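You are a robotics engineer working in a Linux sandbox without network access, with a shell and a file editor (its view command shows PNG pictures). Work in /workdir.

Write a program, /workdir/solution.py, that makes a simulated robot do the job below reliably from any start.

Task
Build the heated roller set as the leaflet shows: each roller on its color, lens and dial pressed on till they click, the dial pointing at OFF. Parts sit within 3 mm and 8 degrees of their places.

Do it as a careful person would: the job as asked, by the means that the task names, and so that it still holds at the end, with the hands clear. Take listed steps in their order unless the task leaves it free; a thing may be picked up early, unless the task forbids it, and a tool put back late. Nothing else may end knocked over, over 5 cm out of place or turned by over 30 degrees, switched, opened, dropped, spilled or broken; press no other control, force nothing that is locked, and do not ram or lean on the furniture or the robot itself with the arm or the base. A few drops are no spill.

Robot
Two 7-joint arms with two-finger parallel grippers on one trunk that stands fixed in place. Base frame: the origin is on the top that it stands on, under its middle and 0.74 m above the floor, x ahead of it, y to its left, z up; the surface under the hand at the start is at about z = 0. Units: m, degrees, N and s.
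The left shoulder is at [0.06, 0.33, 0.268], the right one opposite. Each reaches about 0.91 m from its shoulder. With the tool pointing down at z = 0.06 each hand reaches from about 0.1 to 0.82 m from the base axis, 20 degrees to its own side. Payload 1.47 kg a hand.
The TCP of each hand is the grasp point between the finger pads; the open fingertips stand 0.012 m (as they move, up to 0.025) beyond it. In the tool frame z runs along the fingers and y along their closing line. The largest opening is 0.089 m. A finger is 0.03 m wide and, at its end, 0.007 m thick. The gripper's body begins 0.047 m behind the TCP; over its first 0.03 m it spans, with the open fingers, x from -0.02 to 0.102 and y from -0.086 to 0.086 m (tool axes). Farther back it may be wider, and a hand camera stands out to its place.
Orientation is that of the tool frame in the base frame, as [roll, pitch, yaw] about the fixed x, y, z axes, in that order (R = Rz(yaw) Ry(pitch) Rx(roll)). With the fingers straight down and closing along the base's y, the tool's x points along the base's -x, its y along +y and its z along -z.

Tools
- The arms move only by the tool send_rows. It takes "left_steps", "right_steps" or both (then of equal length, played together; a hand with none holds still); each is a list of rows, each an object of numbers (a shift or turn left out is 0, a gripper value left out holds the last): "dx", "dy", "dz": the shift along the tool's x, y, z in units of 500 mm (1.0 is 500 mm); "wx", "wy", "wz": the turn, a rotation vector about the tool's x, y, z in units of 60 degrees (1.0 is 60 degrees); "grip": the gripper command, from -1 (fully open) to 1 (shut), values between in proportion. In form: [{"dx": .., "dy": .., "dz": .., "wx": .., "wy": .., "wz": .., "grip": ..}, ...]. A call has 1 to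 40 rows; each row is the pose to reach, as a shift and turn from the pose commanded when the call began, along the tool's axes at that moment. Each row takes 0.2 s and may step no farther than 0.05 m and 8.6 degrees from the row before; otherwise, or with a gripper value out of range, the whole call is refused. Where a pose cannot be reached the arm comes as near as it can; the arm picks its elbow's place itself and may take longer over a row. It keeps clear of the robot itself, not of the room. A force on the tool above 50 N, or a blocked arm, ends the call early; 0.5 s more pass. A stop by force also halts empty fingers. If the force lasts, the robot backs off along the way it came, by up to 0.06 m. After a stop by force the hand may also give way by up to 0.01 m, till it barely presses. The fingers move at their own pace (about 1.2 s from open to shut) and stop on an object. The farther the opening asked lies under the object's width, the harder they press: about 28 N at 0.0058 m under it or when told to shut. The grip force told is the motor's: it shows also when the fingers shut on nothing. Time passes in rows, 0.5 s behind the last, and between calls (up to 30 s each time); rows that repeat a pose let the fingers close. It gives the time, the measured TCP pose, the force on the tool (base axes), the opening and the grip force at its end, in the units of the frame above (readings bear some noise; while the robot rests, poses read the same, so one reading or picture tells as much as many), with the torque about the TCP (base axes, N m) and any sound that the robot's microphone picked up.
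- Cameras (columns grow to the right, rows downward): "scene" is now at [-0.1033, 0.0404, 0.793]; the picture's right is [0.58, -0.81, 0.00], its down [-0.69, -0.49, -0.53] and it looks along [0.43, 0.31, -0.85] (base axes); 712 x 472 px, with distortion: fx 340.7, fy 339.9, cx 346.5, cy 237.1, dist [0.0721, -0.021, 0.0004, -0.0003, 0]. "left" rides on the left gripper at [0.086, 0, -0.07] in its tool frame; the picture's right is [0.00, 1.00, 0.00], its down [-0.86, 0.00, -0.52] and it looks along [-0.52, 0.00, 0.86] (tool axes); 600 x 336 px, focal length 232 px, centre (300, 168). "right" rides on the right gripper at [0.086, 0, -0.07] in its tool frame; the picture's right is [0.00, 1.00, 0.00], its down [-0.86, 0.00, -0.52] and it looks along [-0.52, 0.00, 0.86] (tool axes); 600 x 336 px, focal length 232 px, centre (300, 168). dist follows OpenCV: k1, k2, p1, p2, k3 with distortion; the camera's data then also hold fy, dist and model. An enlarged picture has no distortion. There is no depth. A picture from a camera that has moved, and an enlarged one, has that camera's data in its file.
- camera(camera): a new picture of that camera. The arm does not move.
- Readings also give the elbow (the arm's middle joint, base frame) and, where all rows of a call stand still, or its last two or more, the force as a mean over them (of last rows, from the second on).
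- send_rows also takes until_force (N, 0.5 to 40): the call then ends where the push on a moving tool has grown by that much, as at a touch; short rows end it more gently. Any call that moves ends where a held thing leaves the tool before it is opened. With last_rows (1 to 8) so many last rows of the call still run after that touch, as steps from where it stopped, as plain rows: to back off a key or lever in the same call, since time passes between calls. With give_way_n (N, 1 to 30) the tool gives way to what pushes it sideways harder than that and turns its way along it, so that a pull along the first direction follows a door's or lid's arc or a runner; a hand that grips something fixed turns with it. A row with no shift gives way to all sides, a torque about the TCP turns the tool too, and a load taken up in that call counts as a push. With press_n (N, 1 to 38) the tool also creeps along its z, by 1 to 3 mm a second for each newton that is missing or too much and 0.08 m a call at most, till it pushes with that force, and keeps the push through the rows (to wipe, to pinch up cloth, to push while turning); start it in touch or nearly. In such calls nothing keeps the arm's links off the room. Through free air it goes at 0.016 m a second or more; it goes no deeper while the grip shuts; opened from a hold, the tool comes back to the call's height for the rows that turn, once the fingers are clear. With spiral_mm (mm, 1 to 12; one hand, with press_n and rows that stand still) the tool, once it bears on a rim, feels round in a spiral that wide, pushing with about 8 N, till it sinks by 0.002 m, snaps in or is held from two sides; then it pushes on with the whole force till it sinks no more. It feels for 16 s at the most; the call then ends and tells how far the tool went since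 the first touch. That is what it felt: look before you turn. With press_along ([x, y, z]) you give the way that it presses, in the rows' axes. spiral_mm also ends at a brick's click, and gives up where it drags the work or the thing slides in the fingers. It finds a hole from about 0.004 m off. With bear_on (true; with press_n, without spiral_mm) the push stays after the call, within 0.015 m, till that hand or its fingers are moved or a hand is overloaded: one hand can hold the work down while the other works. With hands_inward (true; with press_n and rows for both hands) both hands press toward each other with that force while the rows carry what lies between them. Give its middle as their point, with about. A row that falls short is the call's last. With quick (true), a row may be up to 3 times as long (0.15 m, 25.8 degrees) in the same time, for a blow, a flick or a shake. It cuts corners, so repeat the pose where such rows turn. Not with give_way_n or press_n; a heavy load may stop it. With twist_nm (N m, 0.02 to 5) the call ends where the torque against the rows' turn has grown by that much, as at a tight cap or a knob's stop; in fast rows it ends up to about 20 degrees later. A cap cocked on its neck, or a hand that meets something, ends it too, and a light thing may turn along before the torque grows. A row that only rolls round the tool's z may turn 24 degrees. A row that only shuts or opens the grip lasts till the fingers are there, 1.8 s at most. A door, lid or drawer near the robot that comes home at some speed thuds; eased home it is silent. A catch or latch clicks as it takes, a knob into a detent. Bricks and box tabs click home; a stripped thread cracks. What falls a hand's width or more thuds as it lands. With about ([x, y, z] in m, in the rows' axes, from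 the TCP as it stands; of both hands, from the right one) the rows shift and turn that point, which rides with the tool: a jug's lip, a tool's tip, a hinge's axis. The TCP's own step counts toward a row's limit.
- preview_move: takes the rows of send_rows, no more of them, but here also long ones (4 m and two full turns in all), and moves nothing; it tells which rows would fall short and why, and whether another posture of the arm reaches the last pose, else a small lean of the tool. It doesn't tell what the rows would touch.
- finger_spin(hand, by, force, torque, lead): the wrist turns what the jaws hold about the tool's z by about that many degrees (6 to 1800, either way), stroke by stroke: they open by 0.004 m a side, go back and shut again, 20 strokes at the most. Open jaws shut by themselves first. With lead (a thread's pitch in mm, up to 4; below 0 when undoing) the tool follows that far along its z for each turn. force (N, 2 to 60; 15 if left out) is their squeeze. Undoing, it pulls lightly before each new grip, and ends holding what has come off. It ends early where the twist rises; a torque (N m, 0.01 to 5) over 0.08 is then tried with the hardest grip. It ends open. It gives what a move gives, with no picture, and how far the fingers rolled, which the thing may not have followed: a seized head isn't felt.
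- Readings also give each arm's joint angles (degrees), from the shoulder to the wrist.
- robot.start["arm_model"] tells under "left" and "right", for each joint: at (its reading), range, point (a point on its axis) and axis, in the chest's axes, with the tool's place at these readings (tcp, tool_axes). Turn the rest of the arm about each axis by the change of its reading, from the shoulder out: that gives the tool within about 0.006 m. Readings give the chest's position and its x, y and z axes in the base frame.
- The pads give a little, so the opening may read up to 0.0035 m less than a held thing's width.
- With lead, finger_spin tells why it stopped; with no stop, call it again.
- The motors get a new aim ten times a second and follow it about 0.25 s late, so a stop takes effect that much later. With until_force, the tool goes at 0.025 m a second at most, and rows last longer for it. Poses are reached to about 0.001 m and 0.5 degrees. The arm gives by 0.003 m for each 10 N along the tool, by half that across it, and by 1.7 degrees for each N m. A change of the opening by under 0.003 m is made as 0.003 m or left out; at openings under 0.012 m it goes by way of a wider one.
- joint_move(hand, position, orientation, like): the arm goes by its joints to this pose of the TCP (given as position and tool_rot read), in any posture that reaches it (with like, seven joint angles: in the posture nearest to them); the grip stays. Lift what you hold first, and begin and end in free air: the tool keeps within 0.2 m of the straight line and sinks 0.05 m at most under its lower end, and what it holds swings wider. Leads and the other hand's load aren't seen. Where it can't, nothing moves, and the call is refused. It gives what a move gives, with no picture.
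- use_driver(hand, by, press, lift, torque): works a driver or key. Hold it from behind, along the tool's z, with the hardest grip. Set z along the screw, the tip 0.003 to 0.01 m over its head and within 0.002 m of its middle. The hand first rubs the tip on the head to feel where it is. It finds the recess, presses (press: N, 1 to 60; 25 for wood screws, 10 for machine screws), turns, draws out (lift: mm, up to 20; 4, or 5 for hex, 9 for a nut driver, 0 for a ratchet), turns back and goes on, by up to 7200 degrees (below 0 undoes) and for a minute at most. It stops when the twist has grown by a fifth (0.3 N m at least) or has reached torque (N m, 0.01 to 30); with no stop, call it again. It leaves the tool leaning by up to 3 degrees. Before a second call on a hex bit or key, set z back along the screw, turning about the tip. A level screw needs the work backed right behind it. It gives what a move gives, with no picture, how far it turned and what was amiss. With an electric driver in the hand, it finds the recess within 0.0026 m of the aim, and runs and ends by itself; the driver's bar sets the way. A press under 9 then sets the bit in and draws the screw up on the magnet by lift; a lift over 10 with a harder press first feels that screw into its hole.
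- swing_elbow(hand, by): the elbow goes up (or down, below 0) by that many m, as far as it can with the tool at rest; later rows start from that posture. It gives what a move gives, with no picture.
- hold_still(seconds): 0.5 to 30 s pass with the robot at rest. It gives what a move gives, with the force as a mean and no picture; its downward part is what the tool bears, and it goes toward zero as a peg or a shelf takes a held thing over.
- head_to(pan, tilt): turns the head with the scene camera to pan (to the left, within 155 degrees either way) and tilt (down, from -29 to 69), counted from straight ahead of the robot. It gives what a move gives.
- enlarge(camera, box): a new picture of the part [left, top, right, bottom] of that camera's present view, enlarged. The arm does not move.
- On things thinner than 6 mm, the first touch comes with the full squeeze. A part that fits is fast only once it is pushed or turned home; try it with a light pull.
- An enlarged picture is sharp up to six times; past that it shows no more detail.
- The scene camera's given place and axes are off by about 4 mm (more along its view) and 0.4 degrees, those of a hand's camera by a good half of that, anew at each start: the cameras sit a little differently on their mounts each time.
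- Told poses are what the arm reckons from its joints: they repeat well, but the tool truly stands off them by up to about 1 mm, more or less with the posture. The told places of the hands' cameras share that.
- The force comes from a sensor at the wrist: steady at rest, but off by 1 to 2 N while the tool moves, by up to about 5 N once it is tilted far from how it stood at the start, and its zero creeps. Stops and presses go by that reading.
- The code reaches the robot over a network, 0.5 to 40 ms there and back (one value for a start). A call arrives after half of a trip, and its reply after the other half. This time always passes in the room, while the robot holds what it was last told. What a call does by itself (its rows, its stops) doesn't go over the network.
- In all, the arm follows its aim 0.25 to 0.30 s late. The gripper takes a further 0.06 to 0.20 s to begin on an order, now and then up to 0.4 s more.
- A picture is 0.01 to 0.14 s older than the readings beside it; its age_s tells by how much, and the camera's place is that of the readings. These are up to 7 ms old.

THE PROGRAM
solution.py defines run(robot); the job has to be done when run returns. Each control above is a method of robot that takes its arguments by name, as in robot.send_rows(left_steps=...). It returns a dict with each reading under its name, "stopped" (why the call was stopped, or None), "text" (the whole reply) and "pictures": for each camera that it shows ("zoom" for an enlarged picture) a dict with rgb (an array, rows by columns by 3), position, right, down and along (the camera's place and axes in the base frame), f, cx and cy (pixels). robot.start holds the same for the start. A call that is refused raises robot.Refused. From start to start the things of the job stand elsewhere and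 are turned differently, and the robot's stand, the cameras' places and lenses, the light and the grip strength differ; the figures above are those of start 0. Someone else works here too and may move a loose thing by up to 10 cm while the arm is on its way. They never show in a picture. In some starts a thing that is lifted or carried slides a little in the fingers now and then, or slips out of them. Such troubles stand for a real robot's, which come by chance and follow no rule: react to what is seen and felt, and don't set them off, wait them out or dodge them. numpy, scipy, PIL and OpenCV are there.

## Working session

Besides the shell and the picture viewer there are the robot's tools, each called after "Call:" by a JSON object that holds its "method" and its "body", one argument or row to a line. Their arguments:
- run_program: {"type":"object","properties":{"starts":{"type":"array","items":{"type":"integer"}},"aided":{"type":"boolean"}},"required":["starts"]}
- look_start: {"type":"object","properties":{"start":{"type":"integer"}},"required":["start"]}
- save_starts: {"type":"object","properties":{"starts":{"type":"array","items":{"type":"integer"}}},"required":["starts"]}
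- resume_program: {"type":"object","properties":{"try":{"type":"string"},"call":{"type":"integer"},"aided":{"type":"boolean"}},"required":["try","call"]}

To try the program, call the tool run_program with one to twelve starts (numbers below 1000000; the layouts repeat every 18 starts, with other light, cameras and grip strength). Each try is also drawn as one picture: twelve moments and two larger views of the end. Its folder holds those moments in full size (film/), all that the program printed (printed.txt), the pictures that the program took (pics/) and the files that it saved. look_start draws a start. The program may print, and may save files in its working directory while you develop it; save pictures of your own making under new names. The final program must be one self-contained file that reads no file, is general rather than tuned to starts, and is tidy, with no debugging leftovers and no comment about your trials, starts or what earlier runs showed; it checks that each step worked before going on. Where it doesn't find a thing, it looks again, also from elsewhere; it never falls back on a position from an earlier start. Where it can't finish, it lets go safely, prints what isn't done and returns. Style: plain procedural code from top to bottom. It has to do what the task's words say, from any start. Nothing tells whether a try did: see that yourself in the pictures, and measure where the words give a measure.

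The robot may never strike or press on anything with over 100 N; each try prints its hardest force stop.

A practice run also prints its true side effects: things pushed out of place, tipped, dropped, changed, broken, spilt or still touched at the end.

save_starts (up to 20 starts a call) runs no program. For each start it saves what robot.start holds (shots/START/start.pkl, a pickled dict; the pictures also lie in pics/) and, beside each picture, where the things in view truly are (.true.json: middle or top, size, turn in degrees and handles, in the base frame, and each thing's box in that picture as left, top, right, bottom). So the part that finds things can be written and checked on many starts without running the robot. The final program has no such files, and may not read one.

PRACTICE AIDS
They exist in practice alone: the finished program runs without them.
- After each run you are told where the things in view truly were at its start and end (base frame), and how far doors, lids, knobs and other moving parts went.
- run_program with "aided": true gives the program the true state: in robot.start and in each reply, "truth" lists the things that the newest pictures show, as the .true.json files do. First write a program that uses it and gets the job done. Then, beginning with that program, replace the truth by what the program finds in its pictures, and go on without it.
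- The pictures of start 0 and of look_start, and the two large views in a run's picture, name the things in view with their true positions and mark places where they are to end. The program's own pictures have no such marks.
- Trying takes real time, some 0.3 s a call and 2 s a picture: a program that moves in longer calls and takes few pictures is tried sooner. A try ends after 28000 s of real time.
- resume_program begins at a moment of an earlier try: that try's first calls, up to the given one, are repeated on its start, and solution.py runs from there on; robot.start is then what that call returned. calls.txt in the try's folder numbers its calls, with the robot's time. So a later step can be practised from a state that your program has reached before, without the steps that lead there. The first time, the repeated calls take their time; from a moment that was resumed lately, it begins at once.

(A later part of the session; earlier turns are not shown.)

```bash
cd /workdir && cat src/20_robot.py src/30_move.py
```

```text
# ---------------------------------------------------------------------------
# The robot's shape and kinematics
# ---------------------------------------------------------------------------

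SIDE = {"left": 1, "right": -1}
SHOULDER = {hand: np.array([0.06, 0.33 * SIDE[hand], 0.268]) for hand in HANDS}
JOINT_LOW = np.array([-175, -116, -175, -3, -175, -95, -175.0])
JOINT_HIGH = np.array([175, 118, 175, 181, 175, 178, 175.0])
JOINT_LEVER = np.array([0.7, 0.7, 0.5, 0.55, 0.25, 0.3, 0.12])
WIDEST = 0.0889

# Joints, tool and links with all joints at zero, measured from the shoulder.
JOINT_POINTS = np.array([[0, 0, 0], [0, 0, 0], [0, 0, 0.293], [0.0525, 0, 0.293], [-0.025, 0, 0.6355],
                         [-0.025, 0, 0.6355], [-0.101, 0, 0.7325]])
TOOL_AT_ZERO = shift(-0.101, 0, 0.8823) @ turn("z", 180)
PEDESTAL = [rod((0, 0, -0.25), (0, 0, -0.1), 0.05), rod((0, 0, -0.1), (0, 0, 0), 0.058), drum(0.065, (-0.268, -0.255))]
LEFT_LINKS = {  # (radius, corner points) for each link; the right arm is its mirror image
    2: (0.048, [(0, 0.015, 0), (0, -0.08, 0), (0, -0.08, 0.115), (0, 0, 0.125), (0, 0, 0.2)]),
    3: (0.048, [(0, 0, 0.2), (0.0525, -0.005, 0.293), (0.0525, 0.07, 0.293)]),
    4: (0.044, [(0.0525, 0.07, 0.293), (-0.025, 0.07, 0.385), (-0.025, 0, 0.39), (-0.025, 0, 0.46)]),
    5: (0.041, [(-0.025, 0, 0.46), (-0.025, 0, 0.51), (-0.02, 0.03, 0.55), (-0.025, 0.055, 0.6355)]),
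    6: (0.042, [(-0.025, 0, 0.6355), (-0.101, 0, 0.63), (-0.101, 0, 0.7)]),
}
LINKS = {hand: {link: [rod(a, b, radius) for a, b in pairwise(np.array(points) * (1, SIDE[hand], 1))]
                for link, (radius, points) in LEFT_LINKS.items()} for hand in HANDS}
LINK_BALLS = {(hand, link): probes(LINKS[hand][link]) for hand in HANDS for link in LEFT_LINKS}
LINK_PACKS = {(hand, link): packed(LINKS[hand][link]) for hand in HANDS for link in LEFT_LINKS}
MAST = [drum(0.047, (0, 0.052)), drum(0.037, (0.05, 0.09)), block((-0.105, 0.075), (-0.028, 0.028), (0.088, 0.114)),
        block((-0.105, -0.03), (-0.042, 0.042), (0.088, 0.114)), rod((0, 0, 0.11), (-0.055, 0, 0.34), 0.024),
        rod((-0.055, 0, 0.34), (-0.14, 0, 0.74), 0.024), rod((-0.12, -0.04, 0.79), (-0.12, 0.04, 0.79), 0.08)]


def fingertip(opening):
    """How far the fingertips stand beyond the TCP at this opening."""
    return np.sqrt(0.055 ** 2 - (opening / 2 - 0.009) ** 2) - 0.031


def finger_solids(opening):
    tip, solids = fingertip(opening), []
    for side in (1, -1):
        y = side * (opening / 2 + np.array([0, 0.007, 0.0065, 0.012]))
        knuckle = (0, side * (0.041 + 0.4 * opening), tip - 0.076)
        solids += [block((-0.016, 0.016), y[:2], (tip - 0.011, tip)),
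                   block((-0.0095, 0.0095), y[[2, 2]], (tip - 0.036, tip - 0.016), skin=0.0065),
                   rod((0, y[3], tip - 0.046), knuckle, 0.013), rod(knuckle, (0, side * 0.04, -0.09), 0.012)]
    return solids


PALM = [block((-0.004, 0.004), (-0.024, 0.024), (-0.125, -0.075), skin=0.03), rod((0, 0, -0.14), (0, 0, -0.165), 0.046),
        rod((0.089, 0, -0.078), (0.095, 0, -0.088), 0.019), rod((0.035, 0, -0.122), (0.09, 0, -0.085), 0.009),
        block((-0.047, -0.04), (-0.009, 0.009), (-0.11, -0.09), skin=0.012)]
PALM_BALLS = probes(PALM)


def link_frames(hand, q):
    """For each posture: the frames of the pedestal (0) and the links (1 to 6), and the tool's pose (7)."""
    q = np.atleast_2d(q)
    frames = [pose(np.tile(SHOULDER[hand], (len(q), 1)))]
    for j, point in enumerate(JOINT_POINTS):
        step = turn("y", q[:, j]) if j % 2 else turn("z", -SIDE[hand] * q[:, j])
        step[:, :3, 3] = point - step[:, :3, :3] @ point
        frames.append(frames[-1] @ step)
    return frames[:7] + [frames[7] @ TOOL_AT_ZERO]


def postures(hand, tools, rolls=np.arange(-165, 166, 6.0)):
    """Joint angles that reach each tool pose: four for each angle of the last joint, NaN where there are none."""
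    sense = -SIDE[hand]
    upper, fore = JOINT_POINTS[3], JOINT_POINTS[4] - JOINT_POINTS[3]
    frame6 = (tools @ inv(TOOL_AT_ZERO))[:, None] @ shift(*JOINT_POINTS[6]) @ turn("z", -sense * rolls)
    wrist = apply(frame6, [JOINT_POINTS[5] - JOINT_POINTS[6]])[..., 0, :] - SHOULDER[hand]
    d = np.einsum("...ji,...j->...i", frame6[..., :3, :3], wrist)
    found = []
    with np.errstate(invalid="ignore"):
        bend = np.arccos((np.sum(d * d, -1) - upper @ upper - fore @ fore) / (2 * norm(upper) * norm(fore)))
        q4 = np.degrees(bend + np.arctan2(upper[0], upper[2]) - np.arctan2(fore[0], fore[2]))
        arm = turn("y", -q4)[..., :3, :3] @ upper + fore
        for branch in (1, -1):
            q6 = np.degrees(branch * np.arccos(arm[..., 2] / np.hypot(d[..., 0], d[..., 2]))
                            - np.arctan2(d[..., 0], d[..., 2]))
            d5 = (turn("y", q6)[..., :3, :3] @ d[..., None])[..., 0] * np.sign(arm[..., :1])
            q5 = -np.degrees(np.arctan2(d5[..., 1], d5[..., 0]))
            R = frame6 @ turn("y", -q6) @ turn("z", -q5) @ turn("y", -q4)
            for flip in (1, -1):
                q1 = np.degrees(np.arctan2(flip * R[..., 1, 2], flip * R[..., 0, 2]))
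                q3 = np.degrees(np.arctan2(flip * R[..., 2, 1], -flip * R[..., 2, 0]))
                found.append(np.stack([sense * q1, flip * lean_of(R), sense * q3, q4, sense * q5, wrap(q6),
                                       rolls + 0 * q4], -1))
    q = np.concatenate(found, 1)
    q[~well_defined(q)] = np.nan
    return q


def wrist_lean(q):
    """How far the line from the shoulder to the wrist leans from the upright (degrees)."""
    wrist = JOINT_POINTS[3] + turn("y", q[..., 3])[..., :3, :3] @ (JOINT_POINTS[4] - JOINT_POINTS[3])
    lift, swivel = np.radians(q[..., 1]), np.radians(q[..., 2])
    height = np.cos(lift) * wrist[..., 2] - np.sin(lift) * np.cos(swivel) * wrist[..., 0]
    return np.degrees(np.arccos(np.clip(height / norm(wrist, axis=-1), -1, 1)))


def well_defined(q):
    """Inside the joints' ranges, off the postures in which two joints line up, and with the wrist bent its usual way."""
    inside = np.all((q > JOINT_LOW + 5) & (q < JOINT_HIGH - 5), -1)
    return inside & (np.abs(q[..., 1]) > 8) & (q[..., 1] > -70) & (q[..., 5] > 12) & (q[..., 3] > 35) & (wrist_lean(q) > 20)


def arm_solids(hand, q=None):
    """The arm as it stands, or as it would in the posture q."""
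    frames = link_frames(hand, joints(hand) if q is None else q)
    T = tool(hand) if q is None else frames[7][0]
    solids = moved(frames[0][0], PEDESTAL) + moved(T, PALM + finger_solids(now[hand + "_opening"]))
    return solids + [solid for link in LEFT_LINKS for solid in moved(frames[link][0], LINKS[hand][link])]


def arm_clearance(hand, q, pack, hand_balls):
    """How far the links stay from the obstacles, and the whole arm from itself; the hand's own room isn't counted."""
    frames = link_frames(hand, q)
    base = packed(moved(pose(SHOULDER[hand]), PEDESTAL))
    around = [clearance(frames[link], LINK_BALLS[hand, link], pack) for link in LEFT_LINKS]
    within = []
    for link, balls, others in ((5, LINK_BALLS[hand, 5], (2,)), (6, LINK_BALLS[hand, 6], (2,)), (7, hand_balls, (2, 3, 4, 5))):
        within.append(clearance(frames[link], balls, base))
        within += [clearance(inv(frames[k]) @ frames[link], balls, LINK_PACKS[hand, k]) + 0.01 * (k == 5) for k in others]
    return np.minimum(np.min(around, 0) - 0.005, np.min(within, 0) + 0.008)


# ---------------------------------------------------------------------------
# Moving
# ---------------------------------------------------------------------------

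TRAVEL_FLOOR = block((-2, 2), (-2, 2), (-1, 0.055))
PARKED = {"left": np.array([-20, -32, 0, 108, 0, 100, 0.0]), "right": np.array([-15, -40, 0, 125, 0, 90, 0.0])}
PLAY = 0.010          # how much wider than a part the fingers open
dice = np.random.default_rng(0)


def note(reply):
    """Keep the readings of a reply, and let held and seated parts follow what carries them."""
    now.update({key: value for key, value in reply.items() if key.startswith(HANDS)})
    for part in parts:
        if part["hand"]:
            part["T"] = tool(part["hand"]) @ part["in_hand"]
        elif part["seated"]:
            part["T"] = None if parts[0]["T"] is None else seat_of(part)
    now["clicks"] += any(sound in str(reply.get("heard")) for sound in ("snap", "click"))
    return reply


def call(name, **arguments):
    try:
        return note(getattr(now["robot"], name)(**arguments))
    except now["robot"].Refused as reason:
        raise Refusal(f"{name} was refused: {reason}") from reason


def tool(hand):
    return pose(now[hand + "_position"], Rotation.from_euler("xyz", now[hand + "_tool_rot"], degrees=True).as_matrix())


def joints(hand):
    return np.array(now[hand + "_joint angles"], float)


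def held_by(hand):
    return next((part for part in parts if part["hand"] == hand), None)


def seat_of(part):
    return parts[0]["T"] @ part["seat"]


def lose(part):
    part.update(hand=None, last=part["T"], T=None)
    note({})


def solids_of(part):
    return moved(part["T"], MODELS[part["kind"]]["solids"])


def things(without=()):
    """The solids of the room and of all parts whose place is known."""
    known = [part for part in parts if part["T"] is not None and not any(part is other for other in without)]
    return [solid for group in list(room.values()) + list(map(solids_of, known)) for solid in group]


def open_hand(width):
    """Balls that fill a hand whose fingers stand ready for a part of this width."""
    return probes(PALM + finger_solids(width + PLAY))


def hand_balls(hand):
    part = held_by(hand)
    load = moved(part["in_hand"], MODELS[part["kind"]]["solids"]) if part else []
    return probes(PALM + finger_solids(now[hand + "_opening"]) + load)


def effort(a, b):
    """A measure of how long the way between two postures takes."""
    step = np.abs(a - b)
    return step.max(-1) + 0.2 * step[..., :6].sum(-1)


def strain(q):
    """A price for postures that leave the arm little room to make corrections."""
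    near_end = np.maximum(25 - np.minimum(q - JOINT_LOW, JOINT_HIGH - q), 0).sum(-1)
    lined_up = np.maximum((16, 55, 30) - np.abs(q[..., [1, 3, 5]]), 0).sum(-1)
    return 4 * near_end + 3 * lined_up + 0.4 * np.abs(q[..., [2, 4]]).sum(-1)


def reach(hand, tools, back, balls, part=None, cargo=(), margin=0.001, other=None):
    """The price of reaching each tool pose straight from `back` (a shift) away, inf where there is no way, and the
    best posture to hover in. The hand may touch the part, and the links must keep off the cargo. The other arm
    counts as parked unless its solids are given."""
    back = np.broadcast_to(back, (len(tools), 3))
    solids = things([part]) + (other or arm_solids(OTHER[hand], PARKED[OTHER[hand]]))
    pack = packed(solids)
    price, best = np.full(len(tools), np.inf), np.full((len(tools), 7), np.nan)
    left = np.nonzero(apply(tools, balls[:, :3])[..., 2].min(1) > 0.0005)[0]
    hand_room = np.ones(len(tools))
    for share in (0, 0.1, 0.25, 0.5, 0.75, 1):
        free = clearance(pose(share * back[left]) @ tools[left], balls, pack)
        hand_room[left] = np.minimum(hand_room[left], free if share else 1)
        left = left[free > margin]
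    low, high = postures(hand, tools[left]), postures(hand, pose(back[left]) @ tools[left])
    k, j = np.nonzero(np.abs(low - high).max(-1) < 50)
    low, high, k = low[k, j], high[k, j], left[k]
    cost = 0.4 * effort(high, joints(hand)) + strain(low) + strain(high) / 2 + 30000 * np.maximum(0.008 - hand_room[k], 0)
    pack = packed(solids + list(cargo) + [TRAVEL_FLOOR])
    for some in np.array_split(np.argsort(cost), len(k) // 150 + 1):
        some = some[cost[some] < price[k[some]]]
        if len(some):
            arm_room = np.minimum(*[arm_clearance(hand, q[some], pack, balls) for q in (low, high)])
            total = np.where(arm_room > 0.008, cost[some] + 8000 * np.maximum(0.03 - arm_room, 0), np.inf)
            for i, value in zip(some, total):
                if value < price[k[i]]:
                    price[k[i]], best[k[i]] = value, high[i]
    return price, best


def route(hand, goal, refused):
    """Postures that lead, by straight moves of the joints, from the present one to the goal."""
    pack, balls = packed(things([held_by(hand)]) + arm_solids(OTHER[hand]) + [TRAVEL_FLOOR]), hand_balls(hand)
    ends = np.array([joints(hand), goal])

    def room_at(q):
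        return np.minimum(arm_clearance(hand, q, pack, balls), clearance(link_frames(hand, q)[7], balls, pack))

    def free(q):
        away = np.maximum(np.abs(q[:, None] - ends).max(-1) - 15, 0)
        return room_at(q) >= np.minimum((room_at_ends - 0.003 + 0.0003 * away).min(1), margin)

    def passable(a, b):
        if any(np.abs(np.array([a, b]) - move).max() < 3 for move in refused):
            return False
        share = np.linspace(0, 1, int(np.radians(np.abs(b - a)) @ JOINT_LEVER / 0.03) + 3)[:, None]
        q = a + share * (b - a)
        p = link_frames(hand, q)[7][:, :3, 3]
        direct = norm(p - p[0] - share * (p[-1] - p[0]), axis=1).max() < 0.18 and p[:, 2].min() > min(p[0, 2], p[-1, 2]) - 0.04
        locked = a[1] * b[1] < 0 and abs(abs(q[np.argmin(np.abs(q[:, 1])), 2]) - 90) < 28
        regular = not locked and wrist_lean(q).min() > min(17, wrist_lean(a) - 1)
        return direct and regular and free(q[::4]).all() and free(q).all()

    room_at_ends = room_at(ends)
    if room_at_ends[1] < -0.002:
        raise Trouble(f"there is no room where the {hand} arm was to go")
    for count, margin in ((0, 0.02), (200, 0.02), (400, 0.014), (900, 0.009)):
        nodes = ends[0] + (ends[1] - ends[0]) * dice.uniform(-0.3, 1.3, (count, 1)).clip(0, 1)
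        nodes += dice.normal(size=(count, 7)) * dice.choice((12, 25, 50), (count, 1))
        nodes = nodes[well_defined(nodes)]
        nodes = np.vstack([ends, nodes[free(nodes)] if len(nodes) else nodes])
        cost, tried = effort(nodes[:, None], nodes) + 50, set()
        for _ in range(count + 1):
            total, before = dijkstra(cost, indices=0, return_predecessors=True)
            if np.isinf(total[1]):
                break
            path = [1]
            while path[0]:
                path.insert(0, before[path[0]])
            for a, b in pairwise(path):
                if (a, b) not in tried and not passable(nodes[a], nodes[b]):
                    cost[a, b] = cost[b, a] = 0
                    break
                tried.add((a, b))
            else:
                return nodes[path[1:]]
    raise Trouble(f"the {hand} arm found no free way")


def travel(hand, goal):
    """Take the arm through free air to this posture."""
    refused, now[hand + " way out"] = [], UP
    for _ in range(10):
        for q in route(hand, goal, refused):
            T, move = link_frames(hand, q)[7][0], np.array([joints(hand), q])
            angles = Rotation.from_matrix(T[:3, :3]).as_euler("xyz", degrees=True)
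            try:
                reply = call("joint_move", hand=hand, position=T[:3, 3].tolist(), orientation=angles.tolist(), like=q.tolist())
            except Refusal:
                refused.append(move)
                break
            check_hold(hand, reply)
            if reply["stopped"]:
                raise Trouble(f"the {hand} arm was stopped on its way: {reply['stopped']}")
            if np.abs(joints(hand) - q).max() > 12:
                break
        else:
            return check_hold(hand, call("hold_still", seconds=0.5))
    raise Trouble(f"the {hand} arm did not follow its way")


def park(hand):
    if np.abs(joints(hand) - PARKED[hand])[:6].max() > 12:
        travel(hand, np.append(PARKED[hand][:6], 0 if held_by(hand) else np.clip(joints(hand)[6], -90, 90)))


def go(hand, goal):
    """Travel to a posture, with the other arm out of the way."""
    park(OTHER[hand])
    travel(hand, goal)


def check_hold(hand, reply):
    """Notice it when the held part has left the fingers."""
    part = held_by(hand)
    if part and reply["stopped"]:
        call("hold_still", seconds=1.0)
    if part and now[hand + "_opening"] < max(part["width"] - 0.007, 0.0012):
        lose(part)
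        raise Trouble(f"the {part['name']} is no longer between the fingers")
    return reply


def rows_between(start, goal, step=0.04):
    change = inv(start) @ goal
    move, spin = change[:3, 3], Rotation.from_matrix(change[:3, :3]).as_rotvec(degrees=True)
    count = int(min(40, max(1, np.ceil(norm(move) / step), np.ceil(norm(spin) / 6))))
    whole = np.concatenate([move / 0.5, spin / 60])
    return [dict(zip(("dx", "dy", "dz", "wx", "wy", "wz"), (whole * k / count).tolist())) for k in range(1, count + 1)]


def slide(hand, goal, step=0.02, **options):
    """Move the tool in a straight line."""
    return check_hold(hand, call("send_rows", **{hand + "_steps": rows_between(tool(hand), goal, step)}, **options))


def set_opening(hand, opening):
    return call("send_rows", **{hand + "_steps": [{"grip": float(np.clip(1 - 2 * opening / WIDEST, -1, 1))}]})
```

```bash
cd /workdir && cat src/40_see.py src/45_find.py
```

```text
# ---------------------------------------------------------------------------
# Pictures, and fitting models to them
# ---------------------------------------------------------------------------

NOMINAL_MOUNT = shift(0.086, 0, -0.07) @ turn("y", -31.16) @ turn("z", 90)
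HAND_PICTURE = np.array([600, 336])
HAND_FOCUS = 232.3


def make_view(shot, T):
    """A picture with its camera's pose and its colour gradients."""
    rgb = cv2.GaussianBlur(shot["rgb"].astype(np.float32), (0, 0), 0.8)
    gx, gy = cv2.Sobel(rgb, -1, 1, 0) / 8, cv2.Sobel(rgb, -1, 0, 1) / 8
    tensor = np.dstack([(gx * gx).sum(2), (gx * gy).sum(2), (gy * gy).sum(2)])
    grain = np.sqrt(np.percentile(tensor[::4, ::4, 0] + tensor[::4, ::4, 2], 40))
    return {"rgb": rgb, "tensor": tensor, "faint": 0.8 + 1.5 * grain, "T": T, "f": shot["f"],
            "centre": np.array([shot["cx"], shot["cy"]]) - 0.5, "solids": [], "maps": {}}


def project(view, points):
    """The pixel of each point; points behind the camera land far outside the picture."""
    c = (points - view["T"][:3, 3]) @ view["T"][:3, :3]
    uv = c[..., :2] / np.maximum(c[..., 2:], 0.01) * view["f"] + view["centre"]
    return np.where(c[..., 2:] > 0.01, uv, -1e4)


def at_height(view, uv, z):
    """Where the rays through these pixels meet the level plane at z."""
    xy = (np.asarray(uv, float) - view["centre"]) / view["f"]
    rays = np.concatenate([xy, np.ones_like(xy[..., :1])], -1) @ view["T"][:3, :3].T
    return view["T"][:3, 3] + rays * (z - view["T"][2, 3]) / np.minimum(rays[..., 2:], -1e-6)


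def in_picture(view, uv, border=3):
    height, width = view["rgb"].shape[:2]
    return (uv[..., 0] > border) & (uv[..., 0] < width - 1 - border) & (uv[..., 1] > border) & (uv[..., 1] < height - 1 - border)


def pixel_size(view, points):
    return np.maximum((points - view["T"][:3, 3]) @ view["T"][:3, 2], 0.01) / view["f"]


def sample(image, uv):
    """The image's values at these pixels; zero outside it."""
    count = uv.size // 2
    grid = np.resize(uv.astype(np.float32), (count // 2048 + 1, 2048, 2))
    values = cv2.remap(image, grid, None, cv2.INTER_LINEAR)
    return values.reshape((-1,) + image.shape[2:])[:count].reshape(uv.shape[:-1] + image.shape[2:])


def hidden(view, points, solids, margin):
    """Which of the points lie behind one of the solids, or within the margin of doing so."""
    if not len(points) or not solids:
        return np.zeros(len(points), bool)
    eye, pack, middle = view["T"][:3, 3], packed(solids), points.mean(0)
    spread = norm(points - middle, axis=1).max()
    near = distances(np.linspace(middle, eye, 30), pack).min(1) < spread + 0.015
    length = norm(eye - points, axis=1)
    steps = np.concatenate([[0, 0.001, 0.002, 0.004, 0.007], np.arange(0.011, length.max(), 0.008)])
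    way = points + np.minimum(steps[:, None] / length, 1 - 0.04 / length)[..., None] * (eye - points)
    depth = distances(way.reshape(-1, 3), pack, near).reshape(-1, len(steps), len(points))
    return np.any(depth.min(1) < np.minimum(depth[:, 0], margin) - 0.0004, 0)


def outline(model, T, view, spacing=6):
    """Points and directions, in the model's frame, along those of its edges that the view shows."""
    points, directions = [np.zeros((0, 3))], [np.zeros((0, 3))]
    for piece in model["pieces"]:
        uv = project(view, apply(T, piece))
        if uv.min() > -1e4:
            order = cv2.convexHull(uv.astype(np.float32), returnPoints=False)[:, 0]
            order = np.append(order, order[0])
            way = np.append(0, np.cumsum(norm(np.diff(uv[order], axis=0), axis=1)))
            at = (np.arange(int(way[-1] / spacing) + 3) + 0.5) / (int(way[-1] / spacing) + 3) * way[-1]
            k = np.clip(np.searchsorted(way, at) - 1, 0, len(order) - 2)
            side = piece[order[k + 1]] - piece[order[k]]
            points.append(piece[order[k]] + side * ((at - way[k]) / np.maximum(way[k + 1] - way[k], 1e-9))[:, None])
            directions.append(unit(side))
    points, directions = np.vstack(points), np.vstack(directions)
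    keep = np.nonzero(in_picture(view, project(view, apply(T, points))))[0]
    keep = keep[::len(keep) // 700 + 1]
    keep = keep[~hidden(view, apply(T, points[keep]), moved(T, model["solids"]), 0)]
    keep = keep[~hidden(view, apply(T, points[keep]), view["solids"], 0.002)]
    return points[keep], directions[keep]


def edge_normals(view, T, points, directions):
    uv = project(view, apply(T, points))
    along = unit(project(view, apply(T, points + 0.001 * directions)) - uv)
    return uv, along[..., ::-1] * (1, -1)


def edge_score(view, poses, points, directions, slack):
    """For each pose, the sum over the points of how well an edge runs their way within `slack` metres."""
    blur = int(np.clip(round(0.6 * slack / np.median(pixel_size(view, poses[:, :3, 3]))), 1, 12))
    if blur not in view["maps"]:
        xx, xy, yy = np.moveaxis(view["tensor"], 2, 0)
        field = np.dstack([xx - yy, 2 * xy]) / (xx + yy + (2 * view["faint"]) ** 2)[..., None]
        view["maps"][blur] = cv2.GaussianBlur(field, (0, 0), blur) * max(1, 0.6 * blur)
    uv, n = edge_normals(view, poses, points, directions)
    field = sample(view["maps"][blur], uv)
    return np.clip(field[..., 0] * (n[..., 0] ** 2 - n[..., 1] ** 2) + field[..., 1] * 2 * n[..., 0] * n[..., 1], -0.3, 1).sum(-1)


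def nearest_edges(view, uv, normals, reach_px):
    """How far along its normal each point's likeliest edge lies (pixels), and how much it is to be trusted."""
    steps = np.arange(-np.ceil(reach_px.max()) - 1, np.ceil(reach_px.max()) + 1.1, 0.5)
    xx, xy, yy = np.moveaxis(sample(view["tensor"], uv[:, None] + steps[:, None] * normals[:, None]), 2, 0)
    nx, ny = normals[:, :1], normals[:, 1:]
    across = xx * nx * nx + 2 * xy * nx * ny + yy * ny * ny
    strength = np.sqrt(np.maximum(across - 3 * (xx + yy - across), 0))
    before, here, after = strength[:, :-2], strength[:, 1:-1], strength[:, 2:]
    peak = (here >= before) & (here > after) & (here > view["faint"])
    merit = peak * np.sqrt(here) * np.exp(-2 * (steps[1:-1] / reach_px[:, None]) ** 2)
    rows, k = np.arange(len(uv)), merit.argmax(1)
    a, b, c = before[rows, k], here[rows, k], after[rows, k]
    offset = steps[1:-1][k] + 0.25 * (a - c) / np.minimum(a - 2 * b + c, -1e-6)
    return offset, peak[rows, k] * b / (b + 4 * view["faint"])


def refine(model, T, views, frame, spread, reach_m=0.002):
    """Pull the model's edges onto those in the views. `spread` tells how far T may be off along and about
    the axes of `frame` (metres, degrees). Gives the pose and the share of the model's edges that were found."""
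    spread = np.concatenate([spread[:3], np.radians(spread[3:])])
    total, change = np.zeros(6), np.eye(4)
    for count, share in enumerate((1, 1, 0.6, 0.6, 0.35, 0.35, 0.2, 0.2)):
        if count in (0, 4):
            outlines = [outline(model, T, view) for view in views]
        pivot = change @ frame
        system, push, found, expected = np.diag(spread ** -2.0), -total / spread ** 2, 0, 0
        for view, (points, directions) in zip(views, outlines):
            if len(points):
                uv, normals = edge_normals(view, T, points, directions)
                world = apply(T, points)
                size = pixel_size(view, world)
                reach_px = np.clip(share * reach_m / size, 2.5, 25)
                offset, trust = nearest_edges(view, uv, normals, reach_px)
                slope = np.stack([np.sum((project(view, world + 1e-5 * axis) - uv) * normals, 1) / 1e-5
                                  for axis in pivot[:3, :3].T], 1)
                jacobian = np.hstack([slope, np.cross(apply(inv(pivot), world), slope)])
                weight = trust / (1 + (3 * offset / reach_px) ** 2) ** 2 * 60 / (len(points) + 60)
                system += jacobian.T @ (weight[:, None] * jacobian)
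                push += jacobian.T @ (weight * offset)
                found += np.sum((trust > 0) & (np.abs(offset) < 0.8 + 0.00012 / size))
                expected += len(points)
        step = np.linalg.solve(system, push)
        total += step
        move = pivot @ pose(step[:3], Rotation.from_rotvec(step[3:]).as_matrix()) @ inv(pivot)
        T, change = move @ T, move @ change
    return T, found / (expected + 10)


def grid(*axes):
    return [axis.ravel() for axis in np.meshgrid(*axes, indexing="ij")]


def around(limit, step):
    return np.arange(-round(limit / step), round(limit / step) + 1) * step


def finger_model(openings):
    """The edges of the fingers that a hand's camera sees against the room."""
    pieces = []
    for opening, side in zip(*grid(openings, (1, -1))):
        tip, half = fingertip(opening), opening / 2 + 0.00009
        lines = [((-0.011, half, tip), (0.011, half, tip)), ((-0.01458, half, tip - 0.005), (-0.01458, half, tip - 0.034)),
                 ((0.01611, half + 0.00687, tip - 0.004), (0.01611, half + 0.00687, tip - 0.011)),
                 ((0.0155, half + 0.003, tip - 0.00055), (0.0155, half + 0.0055, tip - 0.00055))]
        pieces += [np.array(line) * (1, side, 1) for line in lines]
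    return {"pieces": pieces, "solids": []}


def mount_from_fingers(shots, openings):
    """Where the camera really sits on its hand, from pictures of the fingers."""
    model, views = finger_model(openings), [make_view(shot, NOMINAL_MOUNT) for shot in shots]
    for view in views:
        darkest = cv2.erode(view["rgb"].mean(2), np.ones((9, 9)))
        view["tensor"] *= (darkest < 2 * np.percentile(darkest, 10) + 15)[..., None]
        view["faint"] *= 3
    poses = shift(*grid(*[around(0.007, 0.0007)] * 3))
    score = sum(edge_score(view, poses, *outline(model, np.eye(4), view, 12), 0.0007) for view in views)
    fits = [refine(model, poses[k], views, poses[k] @ NOMINAL_MOUNT, (0.003,) * 3 + (0.2,) * 3, 0.001)
            for k in np.argsort(-score)[:4]]
    T, support = max(fits, key=lambda fit: fit[1])
    return inv(T) @ NOMINAL_MOUNT, support


# ---------------------------------------------------------------------------
# Finding things by their colours and edges
# ---------------------------------------------------------------------------

BALL = unit(np.array(grid(*[(-1, 0, 1)] * 3)).T)


def paint(view, white):
    """Note for each pixel which colours it shows, as bits; zero where the robot is in the way."""
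    hsv = cv2.cvtColor((view["rgb"] / white).astype(np.float32), cv2.COLOR_RGB2HSV)
    flags = np.full(hsv.shape[:2], 1 << len(COLOURS), np.uint16)
    for bit, ranges in enumerate(COLOURS.values()):
        for hue, depth, light in ranges:
            match = ((hsv[..., 0] - hue[0]) % 360 <= hue[1] - hue[0]) & (hsv[..., 1] >= depth[0]) & (hsv[..., 1] <= depth[1])
            flags[match & (hsv[..., 2] >= light[0]) & (hsv[..., 2] <= light[1])] |= 1 << bit
    for solid in view["robot"]:
        balls = probes([solid])
        balls = balls[norm(balls[:, :3] - view["T"][:3, 3], axis=1) > balls[:, 3] + 0.015]
        uv = project(view, balls[:, None, :3] + (balls[:, 3, None, None] + 0.001) * BALL).reshape(-1, 2)
        if len(uv) and np.any(uv[:, 0] > -1e4):
            cv2.fillConvexPoly(flags, cv2.convexHull(uv[uv[:, 0] > -1e4].astype(np.int32)), 0)
    view["flags"] = flags


def colour_votes(model, poses, view, behind=None):
    """For each pose and mark: how many of the mark's points the view shows, and how many of them in its colour."""
    seen, right = [], []
    for colour, points, normals in model["marks"]:
        world = apply(poses, points)
        uv = project(view, world)
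        facing = np.sum(np.atleast_2d(normals) @ np.swapaxes(poses[:, :3, :3], 1, 2) * unit(view["T"][:3, 3] - world), -1)
        shown = in_picture(view, uv, 0) & ((facing > 0.25) | ~np.any(normals))
        if behind:
            shown[shown] = ~hidden(view, world[shown], behind, 0.001)
        u, v = np.moveaxis(np.where(shown[..., None], uv + 0.5, 0).astype(int), -1, 0)
        flags = view["flags"][v, u] * shown
        match = (flags >> list(COLOURS).index(colour.split()[-1])) & 1 != colour.startswith("not")
        seen.append(np.sum(flags > 0, 1))
        right.append(np.sum((flags > 0) & match, 1))
    return np.array([seen, right], float)


def colour_score(model, poses, views, exact=False):
    """How well the colours agree with each pose, from 0 to 1; a mark that no view shows counts as undecided."""
    seen, right = sum(colour_votes(model, poses, view, exact and view["solids"]) for view in views)
    weight = np.minimum(seen / np.array([[min(len(points), 4)] for _, points, _ in model["marks"]]), 1)
    share = (right + 0.1) / (seen + 0.6)
    return np.exp((np.sum(weight * np.log(0.1 + 0.9 * share), 0) - 0.3) / (weight.sum(0) + 0.01) + 0.3 / len(seen))


def fit(kind, T, views, frame, span, spread, spread_axes=None):
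    """The best pose near T. It is sought within `span` (x and y in metres, degrees) in the x-y plane of `frame`, then
    refined within `spread`, in the same axes or others. Gives the pose and the share of the thing's edges found."""
    model, span, first = MODELS[kind], np.array(span), T
    spread_axes = frame if spread_axes is None else spread_axes
    while True:
        x, y, angle = grid(*[around(limit, limit / 4) if limit else [0] for limit in span])
        moves = frame @ flat_pose(x, y, 0, angle)
        poses = moves @ inv(frame) @ T
        outlines = [outline(model, T, view, 10) for view in views]
        edges = sum(edge_score(view, poses, *lines, span[:2].max() / 4) for view, lines in zip(views, outlines) if len(lines[0]))
        best = np.argmax(edges / (sum(len(points) for points, _ in outlines) + 1) + 0.3 * colour_score(model, poses, views))
        T, frame, span = poses[best], moves[best], span / 3
        if span[:2].max() < 0.002 and np.radians(span[2]) * model["size"] < 0.003:
            return refine(model, T, views, T @ inv(first) @ spread_axes, spread)


def fit_resting(kind, T, views, reach_m):
    """Fit a thing that stands or lies within about `reach_m` of T."""
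    model = MODELS[kind]
    upright = abs(T[2, 2]) > 0.7
    angle = 0 if upright and not model["period"] else min(np.degrees(reach_m / model["size"]) * 1.5, 45)
    spread = (0.003, 0.003, 0.004, 3, 3, 3) if kind == "deck" else (0.003, 0.003, 0.0006, 0.25, 0.25, 5)
    return fit(kind, T, views, pose(middle_of(kind, T)), (reach_m, reach_m, angle), spread)


def belief(kind, T, support, views):
    """How well colours and edges together bear out this pose, from 0 to 1."""
    return colour_score(MODELS[kind], T[None], views, True)[0] * min(1, support / 0.45)


def middle_of(kind, T):
    return apply(T, [MODELS[kind]["middle"]])[..., 0, :]


def guesses(kind, views, area, taken, level):
    """Resting poses in the area (x range, y range) whose colours agree with the views, best first."""
    model = MODELS[kind]
    step = np.clip(model["size"] / 8, 0.0025, 0.01)
    xs, ys = np.arange(*area[0], step), np.arange(*area[1], step)
    places = shift(*grid(xs, ys, [level]))
    colour, points, _ = model["marks"][0]
    poses = []
    for rest in model["rests"]:
        key = apply(rest, points).mean(0)
        lead = {"marks": [(colour, key[None] * UP, np.zeros(3))]}
        hits = sum(colour_votes(lead, places, view)[1, 0] for view in views).reshape(len(xs), len(ys))
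        cells = 2 * int((norm(key[:2]) + model["size"] / 4) / step) + 1
        near = places[cv2.dilate(hits, np.ones((cells, cells))).ravel() > 0]
        if taken and len(near):
            near = near[clearance(near, np.array([[0, 0, 0.003, 0]]), packed(taken), 0.002) > 0.001]
        period = model["period"] or 360 * (abs(rest[2, 2]) < 0.7)
        yaws = np.linspace(0, period, int(np.radians(period) * model["size"] / step / 2) + 1, endpoint=False)
        yaws = yaws if model["yaws"] is None else model["yaws"]
        poses.append((near[:, None] @ turn("z", yaws) @ rest).reshape(-1, 4, 4))
    poses = np.concatenate(poses)
    score = np.concatenate([colour_score(model, some, views) for some in np.array_split(poses, len(poses) // 10000 + 1)])
    order = np.argsort(-score)
    return poses[order[score[order] > 0.3]], step


def search(kind, views, area, count, taken=(), level=0.0):
    """Up to `count` sightings (score, pose) of this kind, best first. `taken` are solids where it cannot be."""
    model = MODELS[kind]
    poses, step = guesses(kind, views, area, taken, level)
    fits = []
    while len(poses) and len(fits) < 3 * count + 3:
        T, support = fit_resting(kind, poses[0], views, 1.5 * step)
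        fits.append((belief(kind, T, support, views), T))
        apart = norm(middle_of(kind, poses) - middle_of(kind, poses[0]), axis=1)
        axis = 0 if kind == "heater" else 2
        turned = poses[:, :3, axis] @ poses[0, :3, axis] < 0.3
        poses = poses[(apart > 0.5 * model["size"]) | turned]
    sightings = []
    for score, T in sorted(fits, key=lambda found: -found[0]):
        if all(norm(middle_of(kind, T) - middle_of(kind, other)) > 0.6 * model["size"] for _, other in sightings):
            sightings.append((score, T))
    return sightings[:count]
```

```bash
cd /workdir && cat src/50_look.py src/60_plan.py
```

```text
# ---------------------------------------------------------------------------
# Looking at the table
# ---------------------------------------------------------------------------

SURE = 0.6            # the least belief in a new sighting
LIKELY = 0.4          # and in one of a thing that is expected there
TABLE_AREA = ((0.0, 0.76), (-0.4, 0.7))
OVERVIEWS = [((0.33, 0.36), 90, 0), ((0.2, 0.3), 0, 20), ((0.33, 0.17), 90, 0), ((0.33, -0.03), 90, 0)]
MORE_VIEWS = [((0.45, 0.42), -90, 10), ((0.5, 0.05), 180, 15), ((0.12, 0.1), 0, 25), ((0.1, 0.52), -20, 30),
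              ((0.3, -0.22), 90, 10), ((0.62, -0.03), 170, 25), ((0.35, 0.55), -110, 25), ((0.1, -0.15), 20, 25)]


def zoom(hand, left, top, right, bottom):
    return now["robot"].enlarge(camera=hand, box=[int(left), int(top), int(right), int(bottom)])["pictures"]["zoom"]


def calibrate(hand):
    """Find where the hand's camera really sits, by the fingers that it sees."""
    shots, openings = [], []
    for opening, columns in ((WIDEST, ((75, 235), (365, 525))), (0.031, ((220, 380),))):
        set_opening(hand, opening)
        openings.append(now[hand + "_opening"])
        shots += [zoom(hand, left, 184, right, 296) for left, right in columns]
    mount, support = mount_from_fingers(shots, openings)
    now[hand + " mount"] = mount if support > 0.25 else NOMINAL_MOUNT


def look(hand, subject=None, focus=None, radius=0.03):
    """The view of the hand's camera, and an enlarged one round the focus if one is given."""
    T = tool(hand) @ now[hand + " mount"]
    views = [make_view(now["robot"].camera(camera=hand)["pictures"][hand], T)]
    rgb = views[0]["rgb"]
    if hand + " tint" not in now:
        darkest = rgb.min(2)
        now[hand + " tint"] = np.median(rgb[(darkest > np.percentile(darkest, 70)) & (rgb.max(2) < 250)], 0)
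    whites = [now[hand + " tint"] * np.percentile((rgb / now[hand + " tint"]).min(2), 90)]
    if focus is not None:
        half = np.clip(radius / pixel_size(views[0], focus), 28, 110) * HAND_PICTURE / HAND_PICTURE[1]
        centre = np.clip(project(views[0], focus), half, HAND_PICTURE - half)
        (left, top), (right, bottom) = (centre - half).astype(int), (centre + half).astype(int)
        views.append(make_view(zoom(hand, left, top, right, bottom), T))
        whites.append(whites[0] * views[1]["rgb"].mean() / rgb[top:bottom, left:right].mean())
    for view, white in zip(views, whites):
        view["robot"] = arm_solids("left") + arm_solids("right") + MAST
        paint(view, white)
    return about(views, subject)


def about(views, subject):
    """The views, told what may hide the subject in them."""
    others = [part for part in parts if part["T"] is not None and part is not subject and part["kind"] != "cover"]
    solids = room.get("leaflet", []) + [solid for part in others for solid in solids_of(part)]
    for view in views:
        view["solids"] = view["robot"] + solids
    return views


def viewpoint(point, sides, leans, distances):
    """Bring a free hand's camera to look at the point from one of these sides; gives the hand, or None."""
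    side, lean, distance = grid(sides, leans, distances)
    cameras = flat_pose(*point, side) @ turn("y", lean) @ shift(z=distance) @ turn("y", 188) @ turn("z", -90)
    offers = []
    for hand in HANDS:
        if not held_by(hand):
            price, q = reach(hand, cameras @ inv(NOMINAL_MOUNT), (0, 0, 0), hand_balls(hand), margin=0.02)
            price += 2 * np.abs(lean - leans[0]) + 1000 * np.abs(distance - distances[0]) + 100 * (hand != now["busy hand"])
            offers.append((price.min(), hand, q[np.argmin(price)]))
    for price, hand, q in sorted(offers, key=lambda offer: offer[0]):
        if price < np.inf:
            try:
                go(hand, q)
                return hand
            except Trouble as trouble:
                print(trouble)


def overview(point, side, lean):
    hand = viewpoint((*point, 0), side + np.array([0, 12, -12, 180]), (lean, lean + 12), (0.45, 0.5))
    return look(hand) if hand else []


def near(point, distance):
    return (point[0] - distance, point[0] + distance), (point[1] - distance, point[1] + distance)


def lost_parts():
    return [part for part in parts if part["T"] is None and not part["seated"]]


def find_missing(views, area, level=0.0):
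    """Give each part whose place is not known one of the sightings of its kind."""
    for kind in dict.fromkeys(part["kind"] for part in lost_parts()):
        missing = [part for part in lost_parts() if part["kind"] == kind]
        taken = [solid for part in parts if part["T"] is not None and not part["hand"] for solid in solids_of(part)]
        sightings = search(kind, about(views, None), area, len(missing), taken + room.get("leaflet", []), level)
        for part, (score, T) in zip(missing, sightings):
            if score > SURE:
                part["T"] = T
        note({})


def lay_out_room(views):
    """Set the walls, the leaflets and the other set beside ours as obstacles. True if they were seen."""
    mat = search("mat", about(views, None), ((0.15, 0.45), (0.05, 0.45)), 1)
    leaflet = search("leaflet", views, ((0.33, 0.72), (0.0, 0.58)), 1)
    if not (mat and leaflet and mat[0][0] > 0.5 and leaflet[0][0] > SURE):
        return False
    now["mat"] = T = mat[0][1]
    stand = MODELS["leaflet"]["solids"]
    room["leaflet"] = moved(leaflet[0][1], stand) + moved(T @ shift(0.57, 0.165), stand) + moved(T @ shift(0.63, 0.165), stand)
    room["walls"] = moved(T, [block((-2, -0.362), (-2, 2), (-1, 2)), block((-2, 2), (0.4, 2), (-1, 2))])
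    room["other set"] = moved(T, [can(62, (0, 24), 427, 59), can(27, (0, 27), 415, -76), can(14, (0, 25), 495, -96),
                                  block((0.5, 0.9), (-0.06, 0.14), (0, 0.11)), block((0.66, 0.9), (-0.11, 0), (0, 0.06))])
    return True


def survey():
    """Find the station and all parts from above, keeping high and near the robot until the room is known."""
    room["mast"] = MAST
    room["unknown"] = [block((-2, 2), (0.51, 2), (-1, 2)), block((0.15, 1), (-1, 1), (0, 0.2)), block((0.5, 1), (-1, 1), (0, 0.27))]
    views = [view for spot in OVERVIEWS for view in overview(*spot)]
    for spot in MORE_VIEWS + [None]:
        if "unknown" in room and lay_out_room(views):
            room["uncertain"] = room.pop("unknown")[1:2]
        if "unknown" not in room:
            find_missing(views, TABLE_AREA)
        if not lost_parts():
            return room.pop("uncertain")
        views += overview(*spot) if spot else []
    raise GiveUp("not found: " + ", ".join(part["name"] for part in lost_parts()))


def in_place(part, views):
    """False if the views show that the part is not where it was thought to be."""
    model = MODELS[part["kind"]]
    seen, right = sum(colour_votes(model, part["T"][None], view, view["solids"]) for view in about(views, part))[..., 0]
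    if seen[0] < 0.3 * len(model["marks"][0][1]) or right[0] > 0.3 * seen[0]:
        return True
    return belief(part["kind"], *fit_resting(part["kind"], part["T"], views, 0.004), views) > LIKELY


def keep_track(views):
    """Follow the loose parts that the views show to have been moved."""
    for part in parts:
        if part["T"] is not None and not part["hand"] and not part["seated"] and not in_place(part, views):
            log("moved", part["name"], part["T"][:3, 3] * 1000)
            lose(part)
            find_missing(views, near(part["last"][:2, 3], 0.13))


def sight(part, views, reach_m):
    """Measure a resting part where it was thought to be, or else near there. True if it was found."""
    T, support = fit_resting(part["kind"], part["T"], about(views, part), reach_m)
    log("sight", part["name"], twist(inv(part["T"]) @ T), support, belief(part["kind"], T, support, views))
    if belief(part["kind"], T, support, views) > LIKELY:
        part["T"] = T
        note({})
    else:
        lose(part)
        find_missing(views, near(part["last"][:2, 3], 0.13))
    return part["T"] is not None


def seen_on_seat(part, views):
    """The part's pose if the views show it on its seat, else None."""
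    kind, seat = part["kind"], seat_of(part)
    T, support = fit_resting(kind, seat, about(views, part), 0.003)
    distance, angle = gap(T, nearest_twin(kind, seat, T))
    log("check", part["name"], twist(inv(seat) @ T), support, belief(kind, T, support, views))
    return T if belief(kind, T, support, views) > LIKELY and distance < 0.003 and angle < 6 else None


def inspect(part):
    """Look closely at a small part, and at the pegs and holders round it."""
    point = middle_of(part["kind"], part["T"])
    hand = viewpoint(point, np.arange(0, 360, 30), (5, 20, 35), (0.24, 0.3, 0.38))
    if hand:
        views = look(hand, part, point, 0.045)
        level = part["T"][2, 3] - resting_pose(part["kind"], part["T"])[2, 3]
        lose(part)
        find_missing(views, near(point, 0.02), level * (level > 0.02))
        find_missing(views, near(point, 0.13))
        for kind in ("holder", "peg"):
            found = search(kind, about(views, None), near(point, 0.06), 3)
            room[kind] = [solid for score, T in found if score > SURE for solid in moved(T, MODELS[kind]["solids"])]


def search_heater(views):
    """Look for lost parts on their seats, and lying on the heater or its deck."""
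    for part in lost_parts():
        T = seen_on_seat(part, views) if part["due"] else None
        if T is not None:
            part.update(T=T, seated=part["fast"] or part["kind"] not in SMALL)
    for level in (0.042, 0.052 if parts[1]["seated"] else 0.048):
        find_missing(views, near(parts[0]["T"][:2, 3], 0.13), level)


def find_all():
    """Look for lost parts: round where each was last, then over the whole table."""
    spots = [(part["last"][:2, 3], side, 10) for part in lost_parts() for side in (90, 0)]
    views = []
    for spot in spots + OVERVIEWS + MORE_VIEWS:
        if not lost_parts():
            break
        room["uncertain"] = [drum(0.1 + MODELS[part["kind"]]["size"], (0, 0.1), *part["last"][:2, 3]) for part in lost_parts()]
        views = views[-3:] + overview(*spot)
        keep_track(views[-1:])
        find_missing(views, near(spot[0], 0.3))
        if lost_parts() and parts[0]["T"] is not None:
            search_heater(views)
    room.pop("uncertain", None)
    if lost_parts():
        raise GiveUp("not found again: " + ", ".join(part["name"] for part in lost_parts()))


# ---------------------------------------------------------------------------
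# Choosing grips
# ---------------------------------------------------------------------------
# A grip is the tool's pose in the part's frame. Grips come in families of one width, best family first.

HOVER = 0.09          # how far over its goal the hand stops to look
NEAR = 0.028          # and where it looks for the second time
FAIR = 330            # a plan at this price is good enough to stop looking for a better one
ROUND = np.arange(0, 360, 15.0)


def grips(contact, floor, width, spins, pitches, offsets=(0,), base=np.eye(4), price=0):
    """Grips from above with the pads at the contact point and the fingers no lower than `floor` (millimetres)."""
    spin, pitch, offset = grid(spins, pitches, offsets)
    sine, room_below = np.abs(np.sin(np.radians(pitch))), contact[2] - floor
    inset = np.minimum(16, 0.55 * room_below / np.maximum(sine, 1e-6))
    depth = (room_below - inset * sine) / np.cos(np.radians(pitch))
    G = pose(mm(contact)) @ turn("z", spin) @ shift(x=offset / 1000) @ turn("x", 180) @ turn("y", pitch)
    G = G @ shift((16 - inset) * np.sign(pitch) / 1000, 0, depth / 1000 - fingertip(width / 1000))
    return {"G": inv(base) @ G, "width": width / 1000, "price": price + 3 * np.abs(pitch)}


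def seating_grips(kind):
    """The grips with which a part can be put on its seat."""
    pitches = ((0,), (-15, 15), (-30, 30), (-45, 45))
    if kind == "deck":
        along = [grips((0, 0, 18), 9, 6, (0, 180), (-pitch, pitch), around(20, 5)) for pitch in (0, 8, 15, 25)]
        return along + [grips((0, 0, 18), 9, 60, (90, 270), pitch, price=120) for pitch in pitches[:2]]
    if kind == "cover":
        return [grips((0, 0, 93), 84, width, spins, pitch, price=price) for pitch in pitches[:3]
                for width, spins, price in ((13.6, (0, 180), 0), (70, (90, 270), 120))]
    if kind in ROLLERS:
        return [grips((0, 0, 60), 38, 2 * ROLLERS[kind][0], (0,), pitch) for pitch in pitches + ((-60, 60),)]
    contact, floor, width, spins = {"dial": (11, 2.5, 28, ROUND), "lens": (13.5, 8.8, 14, (0,)), "tub": (31.5, 19, 33, (0,))}[kind]
    return [grips((0, 0, contact), floor, width, spins, pitch) for pitch in pitches[:2 if kind == "lens" else 4]]


def carrying_grips(part):
    """The grips with which a part can be lifted as it rests now, whether or not they suit its seat."""
    kind, rest = part["kind"], resting_pose(part["kind"], part["T"])
    if rest[2, 2] > 0.7:
        return seating_grips(kind)
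    pitches = ((0,), (-20, 20), (-40, 40))
    if kind == "lens":
        return [grips((-19.4, 0, 7), 1.2, 8, (0, 180), (0,), base=rest)] + [
            family for pitch in pitches for family in (
                grips((2.5, 0, 7), 1.2, 14, (0, 180), pitch, (-12, 0, 12) if pitch == (0,) else (0,), rest),
                grips((0, 0, 7), 1.2, 19.4, (90, 270), pitch, (-11, 0, 11) if pitch == (0,) else (0,), rest, 60))]
    radius, height = {"dial": (14, 17), "tub": (15.9, 35)}.get(kind) or (ROLLERS[kind][0] - 0.9, 62)
    if rest[2, 2] < -0.7:
        return [grips((0, 0, height - 3), 0.6 * height, 2 * radius, (0,), pitch, base=rest) for pitch in pitches]
    low = min(-18, -height / 4 - 10) + height / 8
    return [grips((x, 0, radius), max(1.5, radius - 10), 2 * radius, (0, 180), pitch, base=rest) for x in (low, 0) for pitch in pitches]


def resting_pose(kind, T):
    """The way of resting that T comes closest to."""
    return min(MODELS[kind]["rests"], key=lambda rest: abs(rest[2, 2] - T[2, 2]))


def twins(kind, T, lying_too=False):
    """The poses in which the part looks the same as in T."""
    period = MODELS[kind]["period"]
    if period:
        return T @ turn("z", np.arange(0, 360, period))
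    return T @ turn("z", ROUND if lying_too or abs(T[2, 2]) > 0.7 else np.zeros(1))


def nearest_twin(kind, T, like):
    """The pose that looks the same as T and is turned most nearly as `like` is."""
    period = MODELS[kind]["period"]
    spin = yaw_of(inv(T) @ like)
    return T @ turn("z", np.round(spin / period) * period if period else spin)


def way_back(tools, slanted):
    """The shift from each tool pose to its hover pose: straight up, or back along the fingers."""
    return HOVER * (-tools[..., :3, 2] if slanted else UP + 0 * tools[..., :3, 2])


def best_way(hand, part, poses, family, slanted=False, **options):
    """For each grip of the family: the lowest price over these poses of the part, the pose, and the hover posture."""
    solids = MODELS[part["kind"]]["solids"]
    shape = len(poses), len(family["G"])
    tools = (poses[:, None] @ family["G"]).reshape(-1, 4, 4)
    back = way_back(tools, slanted)
    cargo = moved(poses[0], solids) + moved(pose(back.mean(0)) @ poses[0], solids)
    price, q = reach(hand, tools, back, open_hand(family["width"]), part, cargo, **options)
    for share in (0.2, 0.4, 0.7, 1) * slanted:
        carried = pose(share * back) @ np.repeat(poses, shape[1], 0)
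        price[clearance(carried, probes(solids), packed(things([part]))) < 0.003] = np.inf
    for failed in part["failed"]:
        distance, angle = gap(tools, failed)
        price += 400 * ((distance < 0.004) & (angle < 20))
    price = price.reshape(shape) + np.where(clearance(family["G"], PALM_BALLS, packed(solids)) > 0.004, 0, np.inf)
    k, each = price.argmin(0), np.arange(shape[1])
    return price[k, each], poses[k], q.reshape(shape + (7,))[k, each]


def cheapest(part, poses, families, further=lambda hand, family: 0, hands=HANDS, slanted=False, **options):
    """The cheapest way to take the part with a grip of these families, or None. `further(hand, family)` prices
    what each grip is to do afterwards."""
    best = {"price": np.inf}
    for family in families:
        for hand in hands:
            base = family["price"] + 40 * (hand != now["busy hand"])
            if best["price"] > FAIR + base.min() / 2:
                price, T, q = best_way(hand, part, poses, family, slanted, **options)
                if price.min() + base.min() < best["price"]:
                    price = price + base + further(hand, family)
                    k = np.argmin(price)
                    if price[k] < best["price"]:
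                        best = {"price": price[k], "hand": hand, "T": T[k], "G": family["G"][k], "width": family["width"],
                                "q": q[k], "back": way_back(T[k] @ family["G"][k], slanted)}
    return best if best["price"] < np.inf else None


def seating_price(part, owner):
    """Prices the grips for putting the part on the owner's seat."""
    return lambda hand, family: best_way(hand, part, twins(part["kind"], seat_of(owner)), family)[0]


def receiving_grips(part, hand, G, width):
    """The seating grips that this hand can use while the other one holds the part with the grip G."""
    kind, found = part["kind"], []
    holder = packed(moved(G, PALM + finger_solids(width + PLAY)))
    for family in seating_grips(kind)[:2]:
        usable = seating_price(part, part)(hand, family) < np.inf
        balls = open_hand(family["width"])
        for spin in twins(kind, np.eye(4))[::2]:
            free = usable & (clearance(spin @ family["G"], balls, holder) > 0.002)
            crosswise = 60 * np.abs((spin @ family["G"])[:, :3, 1] @ G[:3, 1])
            found += zip((family["price"] + crosswise)[free], spin @ family["G"][free])
    return found and {"price": np.array([f[0] for f in found]), "G": np.array([f[1] for f in found]), "width": family["width"]}


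def receiving_price(part):
    return lambda hand, family: np.array([0 if receiving_grips(part, OTHER[hand], G, family["width"]) else np.inf
                                          for G in family["G"]])


def plan_pick(candidates):
    """Which of these like parts to take, and how: best with a grip that seats it, else with one from which it can be
    handed over, else with any that lifts it."""
    for purpose in ("seat", "hand over", "set down"):
        plans = []
        for part in candidates:
            kind, poses = part["kind"], twins(part["kind"], part["T"])
            if purpose == "seat":
                way = twins(kind, part["T"], True), seating_grips(kind), seating_price(part, candidates[0])
            elif purpose == "hand over":
                way = poses, carrying_grips(part)[:(1 if kind == "lens" else 3) * (part["T"][2, 2] < 0.7)], receiving_price(part)
            else:
                way = poses, carrying_grips(part)
            plan = cheapest(part, *way) or cheapest(part, *way, slanted=True)
            plans += [dict(plan, part=part, purpose=purpose)] if plan else []
            if plan and plan["price"] < FAIR:
                break
        if plans:
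            return min(plans, key=lambda plan: plan["price"])
    raise Trouble(f"neither hand can get at the {candidates[0]['name']}")
```

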